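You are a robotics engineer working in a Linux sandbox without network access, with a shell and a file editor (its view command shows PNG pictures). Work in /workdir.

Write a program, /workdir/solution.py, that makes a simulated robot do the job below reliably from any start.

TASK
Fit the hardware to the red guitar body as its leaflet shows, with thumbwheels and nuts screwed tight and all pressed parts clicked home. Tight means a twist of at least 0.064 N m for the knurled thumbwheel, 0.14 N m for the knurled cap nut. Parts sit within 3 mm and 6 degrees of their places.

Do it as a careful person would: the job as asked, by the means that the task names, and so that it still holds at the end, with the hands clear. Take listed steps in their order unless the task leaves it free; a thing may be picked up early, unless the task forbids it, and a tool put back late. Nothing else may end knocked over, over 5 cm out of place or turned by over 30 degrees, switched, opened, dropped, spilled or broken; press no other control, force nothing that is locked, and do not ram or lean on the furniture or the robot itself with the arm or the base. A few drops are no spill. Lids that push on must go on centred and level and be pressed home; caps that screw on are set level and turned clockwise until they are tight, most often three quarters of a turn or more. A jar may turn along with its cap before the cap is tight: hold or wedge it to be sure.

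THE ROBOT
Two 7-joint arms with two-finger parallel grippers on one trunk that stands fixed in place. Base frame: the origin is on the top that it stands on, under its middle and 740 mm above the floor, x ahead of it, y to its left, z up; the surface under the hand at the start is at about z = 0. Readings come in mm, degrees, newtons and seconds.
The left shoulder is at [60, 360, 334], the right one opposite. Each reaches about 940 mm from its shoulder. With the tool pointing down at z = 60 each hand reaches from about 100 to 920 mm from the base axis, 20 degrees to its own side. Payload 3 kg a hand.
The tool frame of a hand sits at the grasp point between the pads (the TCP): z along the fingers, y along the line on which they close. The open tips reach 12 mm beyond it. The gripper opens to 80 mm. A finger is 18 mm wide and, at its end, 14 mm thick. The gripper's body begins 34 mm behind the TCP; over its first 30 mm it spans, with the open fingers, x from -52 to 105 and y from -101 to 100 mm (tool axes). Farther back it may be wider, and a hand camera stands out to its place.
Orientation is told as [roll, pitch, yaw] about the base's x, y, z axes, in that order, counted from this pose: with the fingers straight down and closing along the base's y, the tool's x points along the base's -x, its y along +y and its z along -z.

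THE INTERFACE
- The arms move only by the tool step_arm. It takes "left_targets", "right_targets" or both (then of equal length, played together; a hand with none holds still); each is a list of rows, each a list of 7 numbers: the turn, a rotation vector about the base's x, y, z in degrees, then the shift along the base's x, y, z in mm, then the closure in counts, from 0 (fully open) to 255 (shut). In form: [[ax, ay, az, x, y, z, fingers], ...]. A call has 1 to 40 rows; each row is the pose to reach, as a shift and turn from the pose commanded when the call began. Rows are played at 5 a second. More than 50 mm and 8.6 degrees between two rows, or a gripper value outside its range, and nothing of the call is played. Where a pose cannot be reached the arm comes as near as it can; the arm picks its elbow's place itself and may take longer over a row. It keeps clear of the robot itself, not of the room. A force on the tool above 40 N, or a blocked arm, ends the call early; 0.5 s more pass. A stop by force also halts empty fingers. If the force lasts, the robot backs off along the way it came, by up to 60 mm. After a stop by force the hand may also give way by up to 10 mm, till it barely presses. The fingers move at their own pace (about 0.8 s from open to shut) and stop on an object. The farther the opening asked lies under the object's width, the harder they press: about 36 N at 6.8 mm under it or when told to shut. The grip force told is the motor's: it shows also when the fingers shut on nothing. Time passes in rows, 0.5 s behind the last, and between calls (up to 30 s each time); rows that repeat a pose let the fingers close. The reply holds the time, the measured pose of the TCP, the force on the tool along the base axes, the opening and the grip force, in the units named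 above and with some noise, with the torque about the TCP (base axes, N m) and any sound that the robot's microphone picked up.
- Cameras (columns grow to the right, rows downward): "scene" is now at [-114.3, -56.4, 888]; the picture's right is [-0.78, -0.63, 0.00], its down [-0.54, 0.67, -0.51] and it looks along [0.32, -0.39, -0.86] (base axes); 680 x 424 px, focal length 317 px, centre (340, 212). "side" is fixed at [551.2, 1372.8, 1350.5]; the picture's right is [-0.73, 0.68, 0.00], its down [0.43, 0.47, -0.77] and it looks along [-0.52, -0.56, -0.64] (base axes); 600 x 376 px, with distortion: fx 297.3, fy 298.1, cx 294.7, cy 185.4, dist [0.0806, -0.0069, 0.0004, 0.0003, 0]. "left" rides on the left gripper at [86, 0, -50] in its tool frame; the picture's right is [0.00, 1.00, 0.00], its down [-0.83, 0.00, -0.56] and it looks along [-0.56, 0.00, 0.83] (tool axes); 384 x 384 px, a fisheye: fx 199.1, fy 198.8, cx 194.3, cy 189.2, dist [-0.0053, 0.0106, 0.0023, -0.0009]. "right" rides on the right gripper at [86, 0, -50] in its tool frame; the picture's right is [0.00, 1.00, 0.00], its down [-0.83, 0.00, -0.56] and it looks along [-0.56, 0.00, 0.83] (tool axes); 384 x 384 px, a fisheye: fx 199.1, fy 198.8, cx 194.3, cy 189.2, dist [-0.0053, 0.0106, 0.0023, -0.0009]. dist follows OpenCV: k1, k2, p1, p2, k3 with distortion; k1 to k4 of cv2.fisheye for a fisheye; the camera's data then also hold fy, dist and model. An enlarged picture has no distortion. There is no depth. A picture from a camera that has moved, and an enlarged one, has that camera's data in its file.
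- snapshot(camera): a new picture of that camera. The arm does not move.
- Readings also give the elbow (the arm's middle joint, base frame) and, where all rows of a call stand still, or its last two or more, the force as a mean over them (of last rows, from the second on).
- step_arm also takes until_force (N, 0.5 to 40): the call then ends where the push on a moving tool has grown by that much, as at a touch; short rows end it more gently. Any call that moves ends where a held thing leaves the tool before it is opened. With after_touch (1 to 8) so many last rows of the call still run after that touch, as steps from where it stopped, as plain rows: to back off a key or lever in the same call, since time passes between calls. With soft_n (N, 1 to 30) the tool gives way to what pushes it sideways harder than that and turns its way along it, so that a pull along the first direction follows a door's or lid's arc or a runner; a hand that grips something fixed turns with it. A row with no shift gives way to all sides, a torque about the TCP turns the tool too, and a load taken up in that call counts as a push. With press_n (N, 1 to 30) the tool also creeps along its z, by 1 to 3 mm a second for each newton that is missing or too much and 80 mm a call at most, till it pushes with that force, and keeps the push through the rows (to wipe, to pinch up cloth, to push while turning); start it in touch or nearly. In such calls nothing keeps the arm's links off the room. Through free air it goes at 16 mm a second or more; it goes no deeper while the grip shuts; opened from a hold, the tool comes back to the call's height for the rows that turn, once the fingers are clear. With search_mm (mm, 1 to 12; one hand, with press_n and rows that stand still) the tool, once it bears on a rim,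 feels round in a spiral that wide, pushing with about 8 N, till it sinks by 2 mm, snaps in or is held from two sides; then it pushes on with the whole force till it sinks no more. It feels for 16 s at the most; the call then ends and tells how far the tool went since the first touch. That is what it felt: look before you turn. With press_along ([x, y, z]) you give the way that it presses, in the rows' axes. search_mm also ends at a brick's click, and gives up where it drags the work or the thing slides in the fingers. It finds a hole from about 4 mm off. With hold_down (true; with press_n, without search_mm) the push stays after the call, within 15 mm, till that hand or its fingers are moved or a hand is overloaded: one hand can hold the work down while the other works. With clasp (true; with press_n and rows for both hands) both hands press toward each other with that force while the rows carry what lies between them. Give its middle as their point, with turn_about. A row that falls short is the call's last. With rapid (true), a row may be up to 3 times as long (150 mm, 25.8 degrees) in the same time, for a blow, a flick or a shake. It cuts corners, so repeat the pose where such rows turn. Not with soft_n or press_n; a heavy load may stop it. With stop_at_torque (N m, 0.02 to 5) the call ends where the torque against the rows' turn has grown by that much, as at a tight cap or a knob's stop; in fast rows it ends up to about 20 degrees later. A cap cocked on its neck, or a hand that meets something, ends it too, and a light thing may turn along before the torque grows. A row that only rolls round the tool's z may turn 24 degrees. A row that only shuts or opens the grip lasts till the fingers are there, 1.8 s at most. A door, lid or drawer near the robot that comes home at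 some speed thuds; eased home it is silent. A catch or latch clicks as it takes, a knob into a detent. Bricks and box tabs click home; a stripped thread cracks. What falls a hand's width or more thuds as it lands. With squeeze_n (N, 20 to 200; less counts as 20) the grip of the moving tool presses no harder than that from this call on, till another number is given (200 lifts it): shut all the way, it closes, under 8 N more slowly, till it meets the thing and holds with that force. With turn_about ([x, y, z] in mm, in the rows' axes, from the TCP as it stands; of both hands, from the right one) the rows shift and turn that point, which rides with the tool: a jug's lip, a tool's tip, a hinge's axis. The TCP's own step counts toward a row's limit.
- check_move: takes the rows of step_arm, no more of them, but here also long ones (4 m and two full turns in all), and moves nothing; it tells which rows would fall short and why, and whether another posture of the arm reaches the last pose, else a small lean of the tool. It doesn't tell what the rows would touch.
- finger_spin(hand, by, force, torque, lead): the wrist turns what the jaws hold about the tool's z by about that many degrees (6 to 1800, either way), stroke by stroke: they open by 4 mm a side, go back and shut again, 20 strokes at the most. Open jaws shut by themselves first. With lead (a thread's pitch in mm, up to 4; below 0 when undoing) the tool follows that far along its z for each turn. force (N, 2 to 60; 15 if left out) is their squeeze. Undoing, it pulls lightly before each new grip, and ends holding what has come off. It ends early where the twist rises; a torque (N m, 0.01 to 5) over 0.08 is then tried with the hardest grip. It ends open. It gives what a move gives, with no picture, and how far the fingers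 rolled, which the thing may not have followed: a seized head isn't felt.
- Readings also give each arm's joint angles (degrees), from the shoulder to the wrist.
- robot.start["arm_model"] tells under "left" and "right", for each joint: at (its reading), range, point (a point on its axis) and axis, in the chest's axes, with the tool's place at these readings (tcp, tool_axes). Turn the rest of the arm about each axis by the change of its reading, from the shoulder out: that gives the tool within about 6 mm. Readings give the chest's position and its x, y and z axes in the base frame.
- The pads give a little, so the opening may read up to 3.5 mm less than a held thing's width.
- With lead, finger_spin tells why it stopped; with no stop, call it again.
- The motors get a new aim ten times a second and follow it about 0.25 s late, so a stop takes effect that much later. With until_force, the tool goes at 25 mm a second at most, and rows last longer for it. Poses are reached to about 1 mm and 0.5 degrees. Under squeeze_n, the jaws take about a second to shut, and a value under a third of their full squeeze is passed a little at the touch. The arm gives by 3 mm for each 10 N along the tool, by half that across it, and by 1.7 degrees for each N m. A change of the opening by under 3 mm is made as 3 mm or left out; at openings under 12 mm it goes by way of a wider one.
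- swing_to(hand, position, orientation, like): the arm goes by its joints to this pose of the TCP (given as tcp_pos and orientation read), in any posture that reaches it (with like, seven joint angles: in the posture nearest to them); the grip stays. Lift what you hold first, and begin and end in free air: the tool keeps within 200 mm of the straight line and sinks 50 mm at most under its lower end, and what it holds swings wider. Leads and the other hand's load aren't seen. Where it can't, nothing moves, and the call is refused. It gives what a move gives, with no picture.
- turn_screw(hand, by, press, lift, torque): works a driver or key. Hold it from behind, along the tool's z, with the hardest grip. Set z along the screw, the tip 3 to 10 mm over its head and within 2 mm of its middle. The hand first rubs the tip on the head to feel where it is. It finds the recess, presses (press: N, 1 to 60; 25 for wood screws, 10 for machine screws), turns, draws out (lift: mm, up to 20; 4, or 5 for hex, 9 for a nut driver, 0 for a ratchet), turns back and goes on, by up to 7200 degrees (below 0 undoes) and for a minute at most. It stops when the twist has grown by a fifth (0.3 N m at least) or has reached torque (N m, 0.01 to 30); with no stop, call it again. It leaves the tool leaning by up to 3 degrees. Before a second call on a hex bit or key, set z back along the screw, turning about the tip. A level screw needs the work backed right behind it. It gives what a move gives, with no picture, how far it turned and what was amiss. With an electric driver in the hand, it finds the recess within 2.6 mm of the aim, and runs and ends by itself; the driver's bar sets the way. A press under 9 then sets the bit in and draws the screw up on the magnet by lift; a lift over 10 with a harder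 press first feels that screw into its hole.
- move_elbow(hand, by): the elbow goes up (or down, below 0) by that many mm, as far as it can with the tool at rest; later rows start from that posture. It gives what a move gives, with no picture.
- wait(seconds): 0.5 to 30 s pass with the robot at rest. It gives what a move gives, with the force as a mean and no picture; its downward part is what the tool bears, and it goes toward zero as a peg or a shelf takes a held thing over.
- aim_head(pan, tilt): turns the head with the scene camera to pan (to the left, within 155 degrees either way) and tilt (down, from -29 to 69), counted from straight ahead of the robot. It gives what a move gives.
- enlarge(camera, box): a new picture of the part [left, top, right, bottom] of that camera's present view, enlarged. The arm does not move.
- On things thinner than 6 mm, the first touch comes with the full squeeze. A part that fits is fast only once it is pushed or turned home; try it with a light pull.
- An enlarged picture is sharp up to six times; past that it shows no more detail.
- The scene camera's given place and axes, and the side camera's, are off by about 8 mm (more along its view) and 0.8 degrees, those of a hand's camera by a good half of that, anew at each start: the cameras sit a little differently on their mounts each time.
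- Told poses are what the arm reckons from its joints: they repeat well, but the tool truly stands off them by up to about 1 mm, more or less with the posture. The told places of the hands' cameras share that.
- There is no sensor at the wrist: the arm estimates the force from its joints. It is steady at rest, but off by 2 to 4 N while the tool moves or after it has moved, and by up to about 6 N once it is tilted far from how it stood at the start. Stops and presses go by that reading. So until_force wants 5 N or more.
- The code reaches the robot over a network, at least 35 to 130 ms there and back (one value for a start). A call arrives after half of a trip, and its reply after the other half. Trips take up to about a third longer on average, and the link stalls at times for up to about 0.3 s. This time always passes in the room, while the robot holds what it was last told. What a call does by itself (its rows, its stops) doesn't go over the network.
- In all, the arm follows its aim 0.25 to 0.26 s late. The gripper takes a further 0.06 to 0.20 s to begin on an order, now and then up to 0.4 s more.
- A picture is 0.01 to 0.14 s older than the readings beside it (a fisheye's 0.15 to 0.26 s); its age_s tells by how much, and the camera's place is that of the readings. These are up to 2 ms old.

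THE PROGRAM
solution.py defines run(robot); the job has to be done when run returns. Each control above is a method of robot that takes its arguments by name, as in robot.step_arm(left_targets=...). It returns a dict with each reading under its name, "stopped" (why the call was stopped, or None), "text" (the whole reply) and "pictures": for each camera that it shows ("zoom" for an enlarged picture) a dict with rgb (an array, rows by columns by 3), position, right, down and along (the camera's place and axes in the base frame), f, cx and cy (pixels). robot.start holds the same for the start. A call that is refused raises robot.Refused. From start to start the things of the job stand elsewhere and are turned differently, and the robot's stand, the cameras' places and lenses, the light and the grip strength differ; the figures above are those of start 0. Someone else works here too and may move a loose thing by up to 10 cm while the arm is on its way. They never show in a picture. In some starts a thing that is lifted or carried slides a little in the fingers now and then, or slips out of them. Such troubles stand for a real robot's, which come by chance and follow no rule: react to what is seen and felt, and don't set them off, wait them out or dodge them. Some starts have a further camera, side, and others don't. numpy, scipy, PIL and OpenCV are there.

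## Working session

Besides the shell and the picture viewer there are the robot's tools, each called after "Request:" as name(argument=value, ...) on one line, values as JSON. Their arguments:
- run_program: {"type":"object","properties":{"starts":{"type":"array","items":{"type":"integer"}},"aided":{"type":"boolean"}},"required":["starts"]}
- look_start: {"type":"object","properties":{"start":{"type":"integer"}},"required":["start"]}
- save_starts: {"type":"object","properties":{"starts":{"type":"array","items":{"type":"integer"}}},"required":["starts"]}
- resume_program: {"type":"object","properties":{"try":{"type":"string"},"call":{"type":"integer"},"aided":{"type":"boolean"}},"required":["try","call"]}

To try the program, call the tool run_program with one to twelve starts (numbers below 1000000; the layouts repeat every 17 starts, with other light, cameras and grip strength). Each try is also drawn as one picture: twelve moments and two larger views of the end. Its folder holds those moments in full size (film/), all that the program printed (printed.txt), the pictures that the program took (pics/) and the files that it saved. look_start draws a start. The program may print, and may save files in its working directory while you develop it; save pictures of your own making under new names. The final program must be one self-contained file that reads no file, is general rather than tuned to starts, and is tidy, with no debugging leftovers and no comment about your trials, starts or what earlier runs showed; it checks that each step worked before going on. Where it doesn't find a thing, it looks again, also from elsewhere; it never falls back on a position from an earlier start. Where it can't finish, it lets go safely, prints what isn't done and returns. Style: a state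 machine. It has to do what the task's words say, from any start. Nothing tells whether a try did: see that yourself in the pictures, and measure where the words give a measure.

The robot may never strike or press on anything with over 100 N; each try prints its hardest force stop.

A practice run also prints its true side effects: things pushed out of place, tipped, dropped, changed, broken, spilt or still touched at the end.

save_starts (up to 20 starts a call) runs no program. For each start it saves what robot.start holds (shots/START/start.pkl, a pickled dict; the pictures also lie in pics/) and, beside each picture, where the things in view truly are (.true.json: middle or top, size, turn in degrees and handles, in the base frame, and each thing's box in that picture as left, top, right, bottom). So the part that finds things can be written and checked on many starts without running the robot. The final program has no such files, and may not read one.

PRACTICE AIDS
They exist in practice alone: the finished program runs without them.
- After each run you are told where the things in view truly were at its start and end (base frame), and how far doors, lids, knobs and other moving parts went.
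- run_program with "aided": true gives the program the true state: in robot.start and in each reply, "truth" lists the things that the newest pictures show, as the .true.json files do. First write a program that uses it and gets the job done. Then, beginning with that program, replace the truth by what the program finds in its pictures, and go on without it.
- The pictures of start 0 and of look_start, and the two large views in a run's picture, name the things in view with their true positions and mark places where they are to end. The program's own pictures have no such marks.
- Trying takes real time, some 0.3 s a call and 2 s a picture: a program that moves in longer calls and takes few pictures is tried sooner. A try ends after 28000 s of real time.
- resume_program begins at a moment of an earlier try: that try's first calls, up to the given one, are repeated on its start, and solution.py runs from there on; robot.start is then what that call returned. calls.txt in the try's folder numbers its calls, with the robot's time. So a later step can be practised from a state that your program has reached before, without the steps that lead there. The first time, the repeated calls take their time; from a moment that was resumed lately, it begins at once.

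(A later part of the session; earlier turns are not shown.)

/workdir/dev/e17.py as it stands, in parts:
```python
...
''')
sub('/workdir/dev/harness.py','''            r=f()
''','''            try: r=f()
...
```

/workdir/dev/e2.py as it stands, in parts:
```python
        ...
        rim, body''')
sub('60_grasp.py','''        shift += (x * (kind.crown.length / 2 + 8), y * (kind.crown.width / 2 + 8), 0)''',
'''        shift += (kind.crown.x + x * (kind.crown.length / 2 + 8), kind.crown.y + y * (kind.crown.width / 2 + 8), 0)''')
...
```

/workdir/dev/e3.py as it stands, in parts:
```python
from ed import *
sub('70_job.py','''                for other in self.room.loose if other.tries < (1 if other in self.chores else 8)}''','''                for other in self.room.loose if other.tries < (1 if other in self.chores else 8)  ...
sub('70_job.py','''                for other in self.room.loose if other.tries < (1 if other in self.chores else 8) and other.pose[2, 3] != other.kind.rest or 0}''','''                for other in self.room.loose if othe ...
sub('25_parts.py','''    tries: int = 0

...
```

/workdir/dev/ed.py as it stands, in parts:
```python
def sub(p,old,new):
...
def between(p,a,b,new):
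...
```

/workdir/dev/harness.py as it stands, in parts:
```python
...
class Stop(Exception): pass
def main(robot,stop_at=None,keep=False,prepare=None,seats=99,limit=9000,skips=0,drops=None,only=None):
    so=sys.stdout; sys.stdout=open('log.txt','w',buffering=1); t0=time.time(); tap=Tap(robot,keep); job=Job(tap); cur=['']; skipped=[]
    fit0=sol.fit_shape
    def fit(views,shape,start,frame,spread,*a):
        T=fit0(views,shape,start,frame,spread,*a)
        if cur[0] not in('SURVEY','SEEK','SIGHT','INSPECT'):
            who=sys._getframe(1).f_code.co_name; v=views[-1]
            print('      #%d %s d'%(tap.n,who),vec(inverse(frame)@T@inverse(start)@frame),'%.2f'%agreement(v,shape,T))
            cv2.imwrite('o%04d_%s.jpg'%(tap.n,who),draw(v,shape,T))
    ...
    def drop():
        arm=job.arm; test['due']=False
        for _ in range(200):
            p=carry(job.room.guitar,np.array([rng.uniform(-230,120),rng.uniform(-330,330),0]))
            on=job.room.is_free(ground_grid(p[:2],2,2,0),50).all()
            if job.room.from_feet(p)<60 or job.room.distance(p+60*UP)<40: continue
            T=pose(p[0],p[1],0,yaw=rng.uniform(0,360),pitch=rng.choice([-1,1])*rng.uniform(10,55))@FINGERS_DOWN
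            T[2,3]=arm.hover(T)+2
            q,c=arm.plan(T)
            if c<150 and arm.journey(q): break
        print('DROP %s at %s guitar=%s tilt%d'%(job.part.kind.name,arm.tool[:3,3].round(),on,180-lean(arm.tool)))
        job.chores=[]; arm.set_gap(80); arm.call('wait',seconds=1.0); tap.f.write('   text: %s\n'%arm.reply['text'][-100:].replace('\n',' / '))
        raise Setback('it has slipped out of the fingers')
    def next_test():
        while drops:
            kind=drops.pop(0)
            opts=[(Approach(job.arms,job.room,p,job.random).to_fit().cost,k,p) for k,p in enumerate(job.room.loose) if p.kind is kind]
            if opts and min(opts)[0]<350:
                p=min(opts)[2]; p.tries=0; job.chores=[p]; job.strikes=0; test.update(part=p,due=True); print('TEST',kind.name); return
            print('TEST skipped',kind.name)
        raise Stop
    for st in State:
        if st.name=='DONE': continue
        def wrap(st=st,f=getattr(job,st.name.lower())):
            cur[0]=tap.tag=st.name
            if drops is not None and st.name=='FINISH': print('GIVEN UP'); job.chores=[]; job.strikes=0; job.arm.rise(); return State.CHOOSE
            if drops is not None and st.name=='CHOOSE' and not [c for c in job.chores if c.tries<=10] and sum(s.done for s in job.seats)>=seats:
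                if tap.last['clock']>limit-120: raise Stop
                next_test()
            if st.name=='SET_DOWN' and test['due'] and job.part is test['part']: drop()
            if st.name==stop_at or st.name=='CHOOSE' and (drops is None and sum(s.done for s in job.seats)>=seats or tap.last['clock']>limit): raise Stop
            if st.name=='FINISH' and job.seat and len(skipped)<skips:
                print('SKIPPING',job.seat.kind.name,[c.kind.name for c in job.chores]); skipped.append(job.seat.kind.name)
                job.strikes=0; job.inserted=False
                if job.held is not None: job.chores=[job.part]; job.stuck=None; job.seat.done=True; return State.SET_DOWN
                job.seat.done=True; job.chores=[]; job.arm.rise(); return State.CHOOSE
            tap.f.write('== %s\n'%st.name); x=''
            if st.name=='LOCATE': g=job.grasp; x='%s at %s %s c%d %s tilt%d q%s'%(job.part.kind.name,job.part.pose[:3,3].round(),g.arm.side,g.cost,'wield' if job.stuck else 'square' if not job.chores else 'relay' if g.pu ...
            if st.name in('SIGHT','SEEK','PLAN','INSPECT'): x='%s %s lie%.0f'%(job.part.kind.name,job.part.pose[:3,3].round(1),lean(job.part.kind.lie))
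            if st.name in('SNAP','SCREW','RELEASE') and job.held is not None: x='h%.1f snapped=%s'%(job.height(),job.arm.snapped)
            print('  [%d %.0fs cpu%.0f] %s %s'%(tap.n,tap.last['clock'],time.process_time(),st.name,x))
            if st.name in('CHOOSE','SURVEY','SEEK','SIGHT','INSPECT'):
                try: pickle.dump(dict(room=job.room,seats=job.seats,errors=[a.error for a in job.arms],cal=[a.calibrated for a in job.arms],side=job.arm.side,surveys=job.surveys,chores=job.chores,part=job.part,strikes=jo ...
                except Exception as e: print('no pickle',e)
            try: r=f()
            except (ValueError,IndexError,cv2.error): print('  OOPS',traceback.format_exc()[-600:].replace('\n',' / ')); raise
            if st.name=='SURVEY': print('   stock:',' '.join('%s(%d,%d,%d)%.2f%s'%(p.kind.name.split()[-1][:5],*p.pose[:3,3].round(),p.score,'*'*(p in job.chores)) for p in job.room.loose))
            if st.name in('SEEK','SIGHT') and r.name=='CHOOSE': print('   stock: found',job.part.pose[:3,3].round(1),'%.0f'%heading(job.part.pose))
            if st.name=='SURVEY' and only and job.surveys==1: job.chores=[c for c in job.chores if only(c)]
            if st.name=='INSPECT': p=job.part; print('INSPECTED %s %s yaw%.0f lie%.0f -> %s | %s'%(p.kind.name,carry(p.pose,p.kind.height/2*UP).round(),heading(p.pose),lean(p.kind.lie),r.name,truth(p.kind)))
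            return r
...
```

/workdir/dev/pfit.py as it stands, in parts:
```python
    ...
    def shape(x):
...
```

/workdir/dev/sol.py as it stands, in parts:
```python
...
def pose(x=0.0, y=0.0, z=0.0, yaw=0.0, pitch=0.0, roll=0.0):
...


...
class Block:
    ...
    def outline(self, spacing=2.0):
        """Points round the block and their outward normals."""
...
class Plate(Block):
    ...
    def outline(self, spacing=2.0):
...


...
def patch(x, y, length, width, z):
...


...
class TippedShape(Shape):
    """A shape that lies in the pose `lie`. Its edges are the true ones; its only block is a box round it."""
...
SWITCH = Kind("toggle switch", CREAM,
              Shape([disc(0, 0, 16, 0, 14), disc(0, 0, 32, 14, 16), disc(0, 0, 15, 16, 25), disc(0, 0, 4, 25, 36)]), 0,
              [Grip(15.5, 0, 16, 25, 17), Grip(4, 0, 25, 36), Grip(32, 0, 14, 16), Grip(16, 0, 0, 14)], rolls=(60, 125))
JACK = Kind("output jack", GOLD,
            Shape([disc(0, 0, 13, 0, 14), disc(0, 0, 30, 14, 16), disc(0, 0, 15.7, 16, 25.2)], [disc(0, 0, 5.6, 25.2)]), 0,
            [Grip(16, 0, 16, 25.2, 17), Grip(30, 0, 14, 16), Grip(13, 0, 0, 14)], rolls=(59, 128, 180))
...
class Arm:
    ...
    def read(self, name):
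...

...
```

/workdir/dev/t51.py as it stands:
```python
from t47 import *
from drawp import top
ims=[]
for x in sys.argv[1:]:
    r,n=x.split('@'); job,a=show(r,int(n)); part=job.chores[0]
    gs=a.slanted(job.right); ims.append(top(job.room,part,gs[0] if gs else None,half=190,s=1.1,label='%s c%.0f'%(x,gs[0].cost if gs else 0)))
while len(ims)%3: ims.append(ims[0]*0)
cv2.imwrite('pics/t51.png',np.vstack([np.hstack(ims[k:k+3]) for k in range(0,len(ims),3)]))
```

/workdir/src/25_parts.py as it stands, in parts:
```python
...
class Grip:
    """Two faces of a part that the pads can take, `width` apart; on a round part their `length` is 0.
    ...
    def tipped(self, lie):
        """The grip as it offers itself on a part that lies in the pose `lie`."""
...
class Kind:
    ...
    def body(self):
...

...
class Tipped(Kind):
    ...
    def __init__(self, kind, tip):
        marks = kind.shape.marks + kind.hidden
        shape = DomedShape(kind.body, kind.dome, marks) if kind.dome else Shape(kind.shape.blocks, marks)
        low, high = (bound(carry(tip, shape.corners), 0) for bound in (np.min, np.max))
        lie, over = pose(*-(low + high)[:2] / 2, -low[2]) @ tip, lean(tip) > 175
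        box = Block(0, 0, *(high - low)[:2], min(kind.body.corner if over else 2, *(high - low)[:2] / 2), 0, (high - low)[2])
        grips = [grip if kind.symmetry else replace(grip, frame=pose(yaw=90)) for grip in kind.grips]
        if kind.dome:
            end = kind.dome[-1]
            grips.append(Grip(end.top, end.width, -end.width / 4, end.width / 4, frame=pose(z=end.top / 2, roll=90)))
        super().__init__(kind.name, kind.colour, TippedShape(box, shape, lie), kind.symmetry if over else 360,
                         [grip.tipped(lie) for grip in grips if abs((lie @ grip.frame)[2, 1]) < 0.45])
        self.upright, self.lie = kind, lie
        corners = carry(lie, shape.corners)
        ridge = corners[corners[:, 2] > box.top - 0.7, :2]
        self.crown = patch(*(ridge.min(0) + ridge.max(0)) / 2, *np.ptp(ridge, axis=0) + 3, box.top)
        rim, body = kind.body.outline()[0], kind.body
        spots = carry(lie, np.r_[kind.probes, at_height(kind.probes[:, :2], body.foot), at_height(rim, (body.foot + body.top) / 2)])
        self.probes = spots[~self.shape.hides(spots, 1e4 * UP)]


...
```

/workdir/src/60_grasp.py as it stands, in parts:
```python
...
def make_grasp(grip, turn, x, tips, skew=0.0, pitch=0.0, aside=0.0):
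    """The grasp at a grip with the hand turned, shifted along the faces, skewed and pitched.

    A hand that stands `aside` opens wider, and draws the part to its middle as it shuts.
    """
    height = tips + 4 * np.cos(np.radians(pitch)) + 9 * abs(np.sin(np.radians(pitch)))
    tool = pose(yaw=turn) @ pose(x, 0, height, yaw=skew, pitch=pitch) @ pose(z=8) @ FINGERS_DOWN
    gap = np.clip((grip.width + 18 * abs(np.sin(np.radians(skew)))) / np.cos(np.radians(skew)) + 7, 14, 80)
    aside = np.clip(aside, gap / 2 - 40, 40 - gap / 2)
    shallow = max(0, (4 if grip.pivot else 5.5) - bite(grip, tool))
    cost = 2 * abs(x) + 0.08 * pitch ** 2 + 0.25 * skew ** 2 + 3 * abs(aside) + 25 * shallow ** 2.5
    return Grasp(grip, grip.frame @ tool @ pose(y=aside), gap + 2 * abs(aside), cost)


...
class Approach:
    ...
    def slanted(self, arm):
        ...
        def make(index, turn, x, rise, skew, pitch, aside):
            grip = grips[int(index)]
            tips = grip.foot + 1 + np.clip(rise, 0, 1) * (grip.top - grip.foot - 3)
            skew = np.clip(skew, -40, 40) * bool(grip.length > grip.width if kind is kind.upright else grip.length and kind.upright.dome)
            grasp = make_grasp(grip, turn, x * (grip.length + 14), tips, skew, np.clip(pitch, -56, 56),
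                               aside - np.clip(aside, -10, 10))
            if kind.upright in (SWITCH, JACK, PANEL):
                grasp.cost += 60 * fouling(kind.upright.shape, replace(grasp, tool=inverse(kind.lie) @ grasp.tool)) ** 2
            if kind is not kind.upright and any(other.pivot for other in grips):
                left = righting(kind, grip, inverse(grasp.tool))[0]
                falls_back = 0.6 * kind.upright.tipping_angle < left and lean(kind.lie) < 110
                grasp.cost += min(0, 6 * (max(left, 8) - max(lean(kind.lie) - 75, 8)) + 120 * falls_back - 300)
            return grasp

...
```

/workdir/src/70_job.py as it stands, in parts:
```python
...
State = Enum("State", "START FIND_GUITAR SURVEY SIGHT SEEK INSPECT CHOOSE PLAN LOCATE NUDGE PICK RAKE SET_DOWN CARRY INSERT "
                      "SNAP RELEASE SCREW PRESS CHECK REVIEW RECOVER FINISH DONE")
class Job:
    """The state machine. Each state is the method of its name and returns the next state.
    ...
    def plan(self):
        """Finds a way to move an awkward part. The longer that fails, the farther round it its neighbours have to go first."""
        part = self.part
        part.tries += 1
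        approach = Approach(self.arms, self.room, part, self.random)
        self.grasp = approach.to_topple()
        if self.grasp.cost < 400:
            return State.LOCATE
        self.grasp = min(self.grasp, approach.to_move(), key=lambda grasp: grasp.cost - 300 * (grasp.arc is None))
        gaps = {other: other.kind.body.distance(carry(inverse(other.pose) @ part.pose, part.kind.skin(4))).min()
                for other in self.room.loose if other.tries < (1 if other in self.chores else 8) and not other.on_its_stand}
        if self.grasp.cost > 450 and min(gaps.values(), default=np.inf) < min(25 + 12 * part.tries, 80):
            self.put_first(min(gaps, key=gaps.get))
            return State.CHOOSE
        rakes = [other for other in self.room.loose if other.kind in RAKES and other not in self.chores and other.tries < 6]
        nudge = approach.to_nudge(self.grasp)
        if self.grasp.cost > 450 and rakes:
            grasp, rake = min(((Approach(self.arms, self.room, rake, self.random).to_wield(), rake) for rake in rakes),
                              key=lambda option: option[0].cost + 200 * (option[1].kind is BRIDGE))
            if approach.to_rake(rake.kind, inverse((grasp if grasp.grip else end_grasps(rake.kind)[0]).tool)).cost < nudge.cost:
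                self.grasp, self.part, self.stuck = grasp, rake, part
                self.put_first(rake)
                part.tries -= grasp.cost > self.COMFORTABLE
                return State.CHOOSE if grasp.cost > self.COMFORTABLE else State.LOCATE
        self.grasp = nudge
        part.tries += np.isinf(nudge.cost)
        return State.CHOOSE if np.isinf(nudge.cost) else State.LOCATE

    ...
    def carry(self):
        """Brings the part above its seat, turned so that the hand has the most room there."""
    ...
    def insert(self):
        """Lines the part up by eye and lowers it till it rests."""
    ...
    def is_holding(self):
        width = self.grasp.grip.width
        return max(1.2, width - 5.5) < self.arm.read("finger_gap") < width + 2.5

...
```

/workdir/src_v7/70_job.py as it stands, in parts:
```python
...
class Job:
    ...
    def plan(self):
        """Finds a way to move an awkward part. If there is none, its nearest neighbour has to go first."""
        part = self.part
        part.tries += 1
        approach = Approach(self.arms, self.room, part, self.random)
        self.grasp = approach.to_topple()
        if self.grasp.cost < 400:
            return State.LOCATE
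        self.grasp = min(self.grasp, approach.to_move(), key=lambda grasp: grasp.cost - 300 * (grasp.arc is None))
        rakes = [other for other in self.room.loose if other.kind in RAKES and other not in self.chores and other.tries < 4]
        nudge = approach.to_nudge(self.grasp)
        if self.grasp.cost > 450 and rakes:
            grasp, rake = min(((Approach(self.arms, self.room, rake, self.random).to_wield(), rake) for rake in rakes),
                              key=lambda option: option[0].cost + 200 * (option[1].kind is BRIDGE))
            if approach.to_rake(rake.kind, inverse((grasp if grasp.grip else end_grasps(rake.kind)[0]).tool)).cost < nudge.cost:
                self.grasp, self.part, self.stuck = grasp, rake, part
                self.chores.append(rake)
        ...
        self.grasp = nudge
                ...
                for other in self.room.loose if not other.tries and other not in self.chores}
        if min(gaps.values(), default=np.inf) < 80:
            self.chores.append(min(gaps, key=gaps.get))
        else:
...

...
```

View /workdir/pics/t51.png

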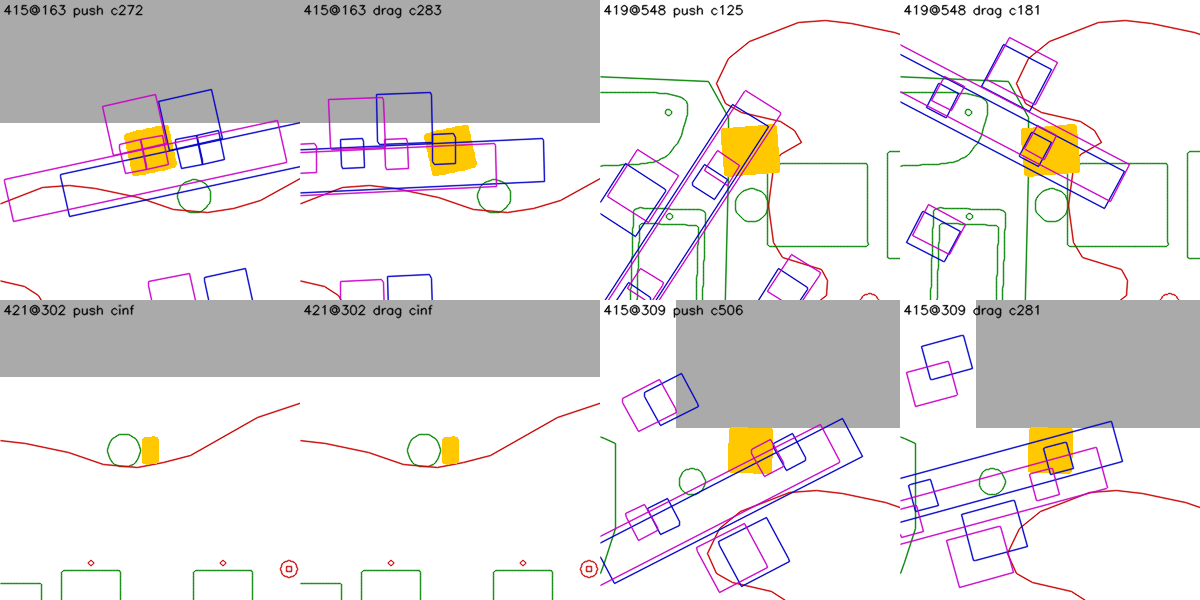

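```bash
cd /workdir; cat runs/037_start2*/tap.txt runs/040_start*/tap.txt | grep "0, 0, 0, 0, 0, 0, 255\] ->" | sed 's/.*gap\([0-9.]*\).*/\1/' | awk '$1<12' | sort -n | uniq -c | tr '\n' ';' | tr -s ' '; cd dev; cat > e4.py <<'E'
from ed import *
between('25_parts.py','''        super().__init__(kind.name, kind.colour, TippedShape''','''        rim, body = kind.body.outline()[0]''','''        grips = [grip.tipped(lie) for grip in grips if abs((lie @ grip.frame)[2, 1]) < 0.45]
        corners = carry(lie, shape.corners)
        ridge = corners[corners[:, 2] > box.top - 0.7, :2]
        crown = patch(*(ridge.min(0) + ridge.max(0)) / 2, *np.ptp(ridge, axis=0) + 3, box.top)
        if not (kind.symmetry or kind.dome) and abs(lie[2, 2]) < 0.65:    # a flange on edge can be pinched at its top
            grips.append(Grip(kind.body.top - kind.body.foot, 8, box.top - 7.5, box.top, frame=pose(crown.x, crown.y)))
        super().__init__(kind.name, kind.colour, TippedShape(box, shape, lie), kind.symmetry if over else 360, grips, crown=crown)
        self.upright, self.lie = kind, lie
''')
sub('60_grasp.py','''            skew = np.clip(skew, -40, 40) * bool(grip.length > grip.width if kind is kind.upright else grip.length and kind.upright.dome)
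            grasp = make_grasp(grip, turn, x * (grip.length + 14), tips, skew, np.clip(pitch, -56, 56),
                               aside - np.clip(aside, -10, 10))
''','''            swivels = grip.length > (0 if kind.upright.dome else grip.width) and (kind is kind.upright or not kind.upright.symmetry)
            grasp = make_grasp(grip, turn, x * (grip.length + 14), tips, swivels * np.clip(skew, -40, 40),
                               np.clip(pitch, -56, 56), aside - np.clip(aside, -10, 10))
''')
sub('70_job.py','max(1.2, width - 5.5)','max(0.4, width - 5.5)')
E
python3 e4.py; cd ..; python3 dev/build.py; python3 dev/t51.py 040_start415@163 040_start415@309 040_start415@396 040_start419@548 040_start420@996 040_start414@689 2>&1 | grep -v left\ w
```

```text
 24 0.0; 1 2.3; 1 2.4; 2 2.5; 2 2.7; 4 2.8; 17 2.9; 10 3.0; 2 3.1; 2 9.5; 3 9.6; 1 9.7; 5 9.8; 6 9.9; 2 10.0; 4 10.1; 1 10.3;040_start415 163 output jack [ 527. -302.    0.] lie59 yaw-78 r470
   right w16 c778 tilt13 bite0.7 clear0.6 reach53 left0 plan31
   right w16 c787 tilt15 bite0.7 clear0.6 reach52 left0 plan31
   move 587 right topple inf cpu 7
040_start415 309 output jack [ 530. -204.    0.] lie59 yaw178 r495
   right w2 c436 tilt17 bite3.3 clear5.7 reach54 left59 plan40
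   right w2 c439 tilt17 bite3.4 clear5.9 reach54 left59 plan40
   move 476 right topple inf cpu 8
040_start415 396 output jack [ 530. -181.    0.] lie146 yaw175 r503
   right w16 c30019 tilt19 bite-5.4 clear-12.1 reach81 left82 planinf
   right w16 c30644 tilt36 bite-5.2 clear-12.2 reach89 left67 plan75
   move inf right topple inf cpu 7
040_start419 548 toggle switch [416. 103.   0.] lie112 yaw-175 r584
   right w2 c543 tilt10 bite3.6 clear0.6 reach100 left112 plan48
   right w2 c566 tilt9 bite3.3 clear0.6 reach99 left112 plan48
   move 583 right topple inf cpu 8
Traceback (most recent call last):
  File "/workdir/dev/t51.py", line 5, in <module>
    r,n=x.split('@'); job,a=show(r,int(n)); part=job.chores[0]
                            ~~~~^^^^^^^^^^
  File "/workdir/dev/t47.py", line 5, in show
    job=load(run,n); part=job.chores[0]
                          ~~~~~~~~~~^^^
IndexError: list index out of range
```

```bash
cd /workdir/dev; cat > e5.py <<'E'
from ed import *
sub('70_job.py','max(0.4, width - 5.5)','max(0.15, width - 5.5)')
sub('60_grasp.py','(4 if grip.pivot else 5.5)','(4 if grip.pivot or grip.width < 3 else 5.5)')
sub('70_job.py','''        gaps = {other: other''','''        if self.grasp.cost < (450 if part.kind is part.kind.upright or part.tries > 4 else 650):
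            return State.LOCATE
        gaps = {other: other''')
sub('70_job.py','''        if self.grasp.cost > 450 and min(gaps''','''        if min(gaps''')
sub('70_job.py','''        if self.grasp.cost > 450 and rakes:''','''        if rakes:''')
E
python3 e5.py; cd ..; python3 dev/build.py; python3 dev/lint.py | tail -15; python3 - <<'E'
s=open('/workdir/dev/harness.py').read()
s=s.replace("skips=0,drops=None,only=None):","skips=0,drops=None,only=None,then=False,zone=((-230,120),(-330,330))):")
s=s.replace("np.array([rng.uniform(-230,120),rng.uniform(-330,330),0])","np.array([rng.uniform(*zone[0]),rng.uniform(*zone[1]),0])")
s=s.replace("""            print('TEST skipped',kind.name)
        raise Stop""","""            print('TEST skipped',kind.name)
        if not then: raise Stop
        test['over']=True; print('TEST over')""")
s=s.replace("if drops is not None and st.name=='FINISH'","if drops is not None and not test.get('over') and st.name=='FINISH'")
s=s.replace("if drops is not None and st.name=='CHOOSE' and not","if drops is not None and not test.get('over') and st.name=='CHOOSE' and not")
s=s.replace("sum(s.done for s in job.seats)>=seats:\n                if tap","sum(s.done for s in job.seats)>=(0 if then else seats):\n                if tap")
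open('/workdir/dev/harness.py','w').write(s)
E
cat > solution.py <<'E'
import sys; sys.path.insert(0,'/workdir/dev')
from harness import *
Job.PATIENCE=30
def run(robot):
    drops=[JACK,SWITCH] if N%2 else None
    main(robot,limit=4300,skips=2,drops=drops,then=True,zone=((40,125),(-150,200)))
E
python3 -c "
for L in (8,9,10,14,15,4,6,16,0,2,3,7): print(L,[n for n in range(510,560) if n%17==L])"
```

```text
unused local from_refused q
unused local end_grasps grip
unused local lambda item
unused local square lowest
unused local set_down grip
unused local calibrate filled
unused local viewpoints columns
unused local come_above spot
unused local come_above step
attr? WALL_AHEAD
long 539 132
long 855 131
long 1339 133
long 1906 132
long 2710 132
8 [518, 535, 552]
9 [519, 536, 553]
10 [520, 537, 554]
14 [524, 541, 558]
15 [525, 542, 559]
4 [514, 531, 548]
6 [516, 533, 550]
16 [526, 543]
0 [510, 527, 544]
2 [512, 529, 546]
3 [513, 530, 547]
7 [517, 534, 551]
```

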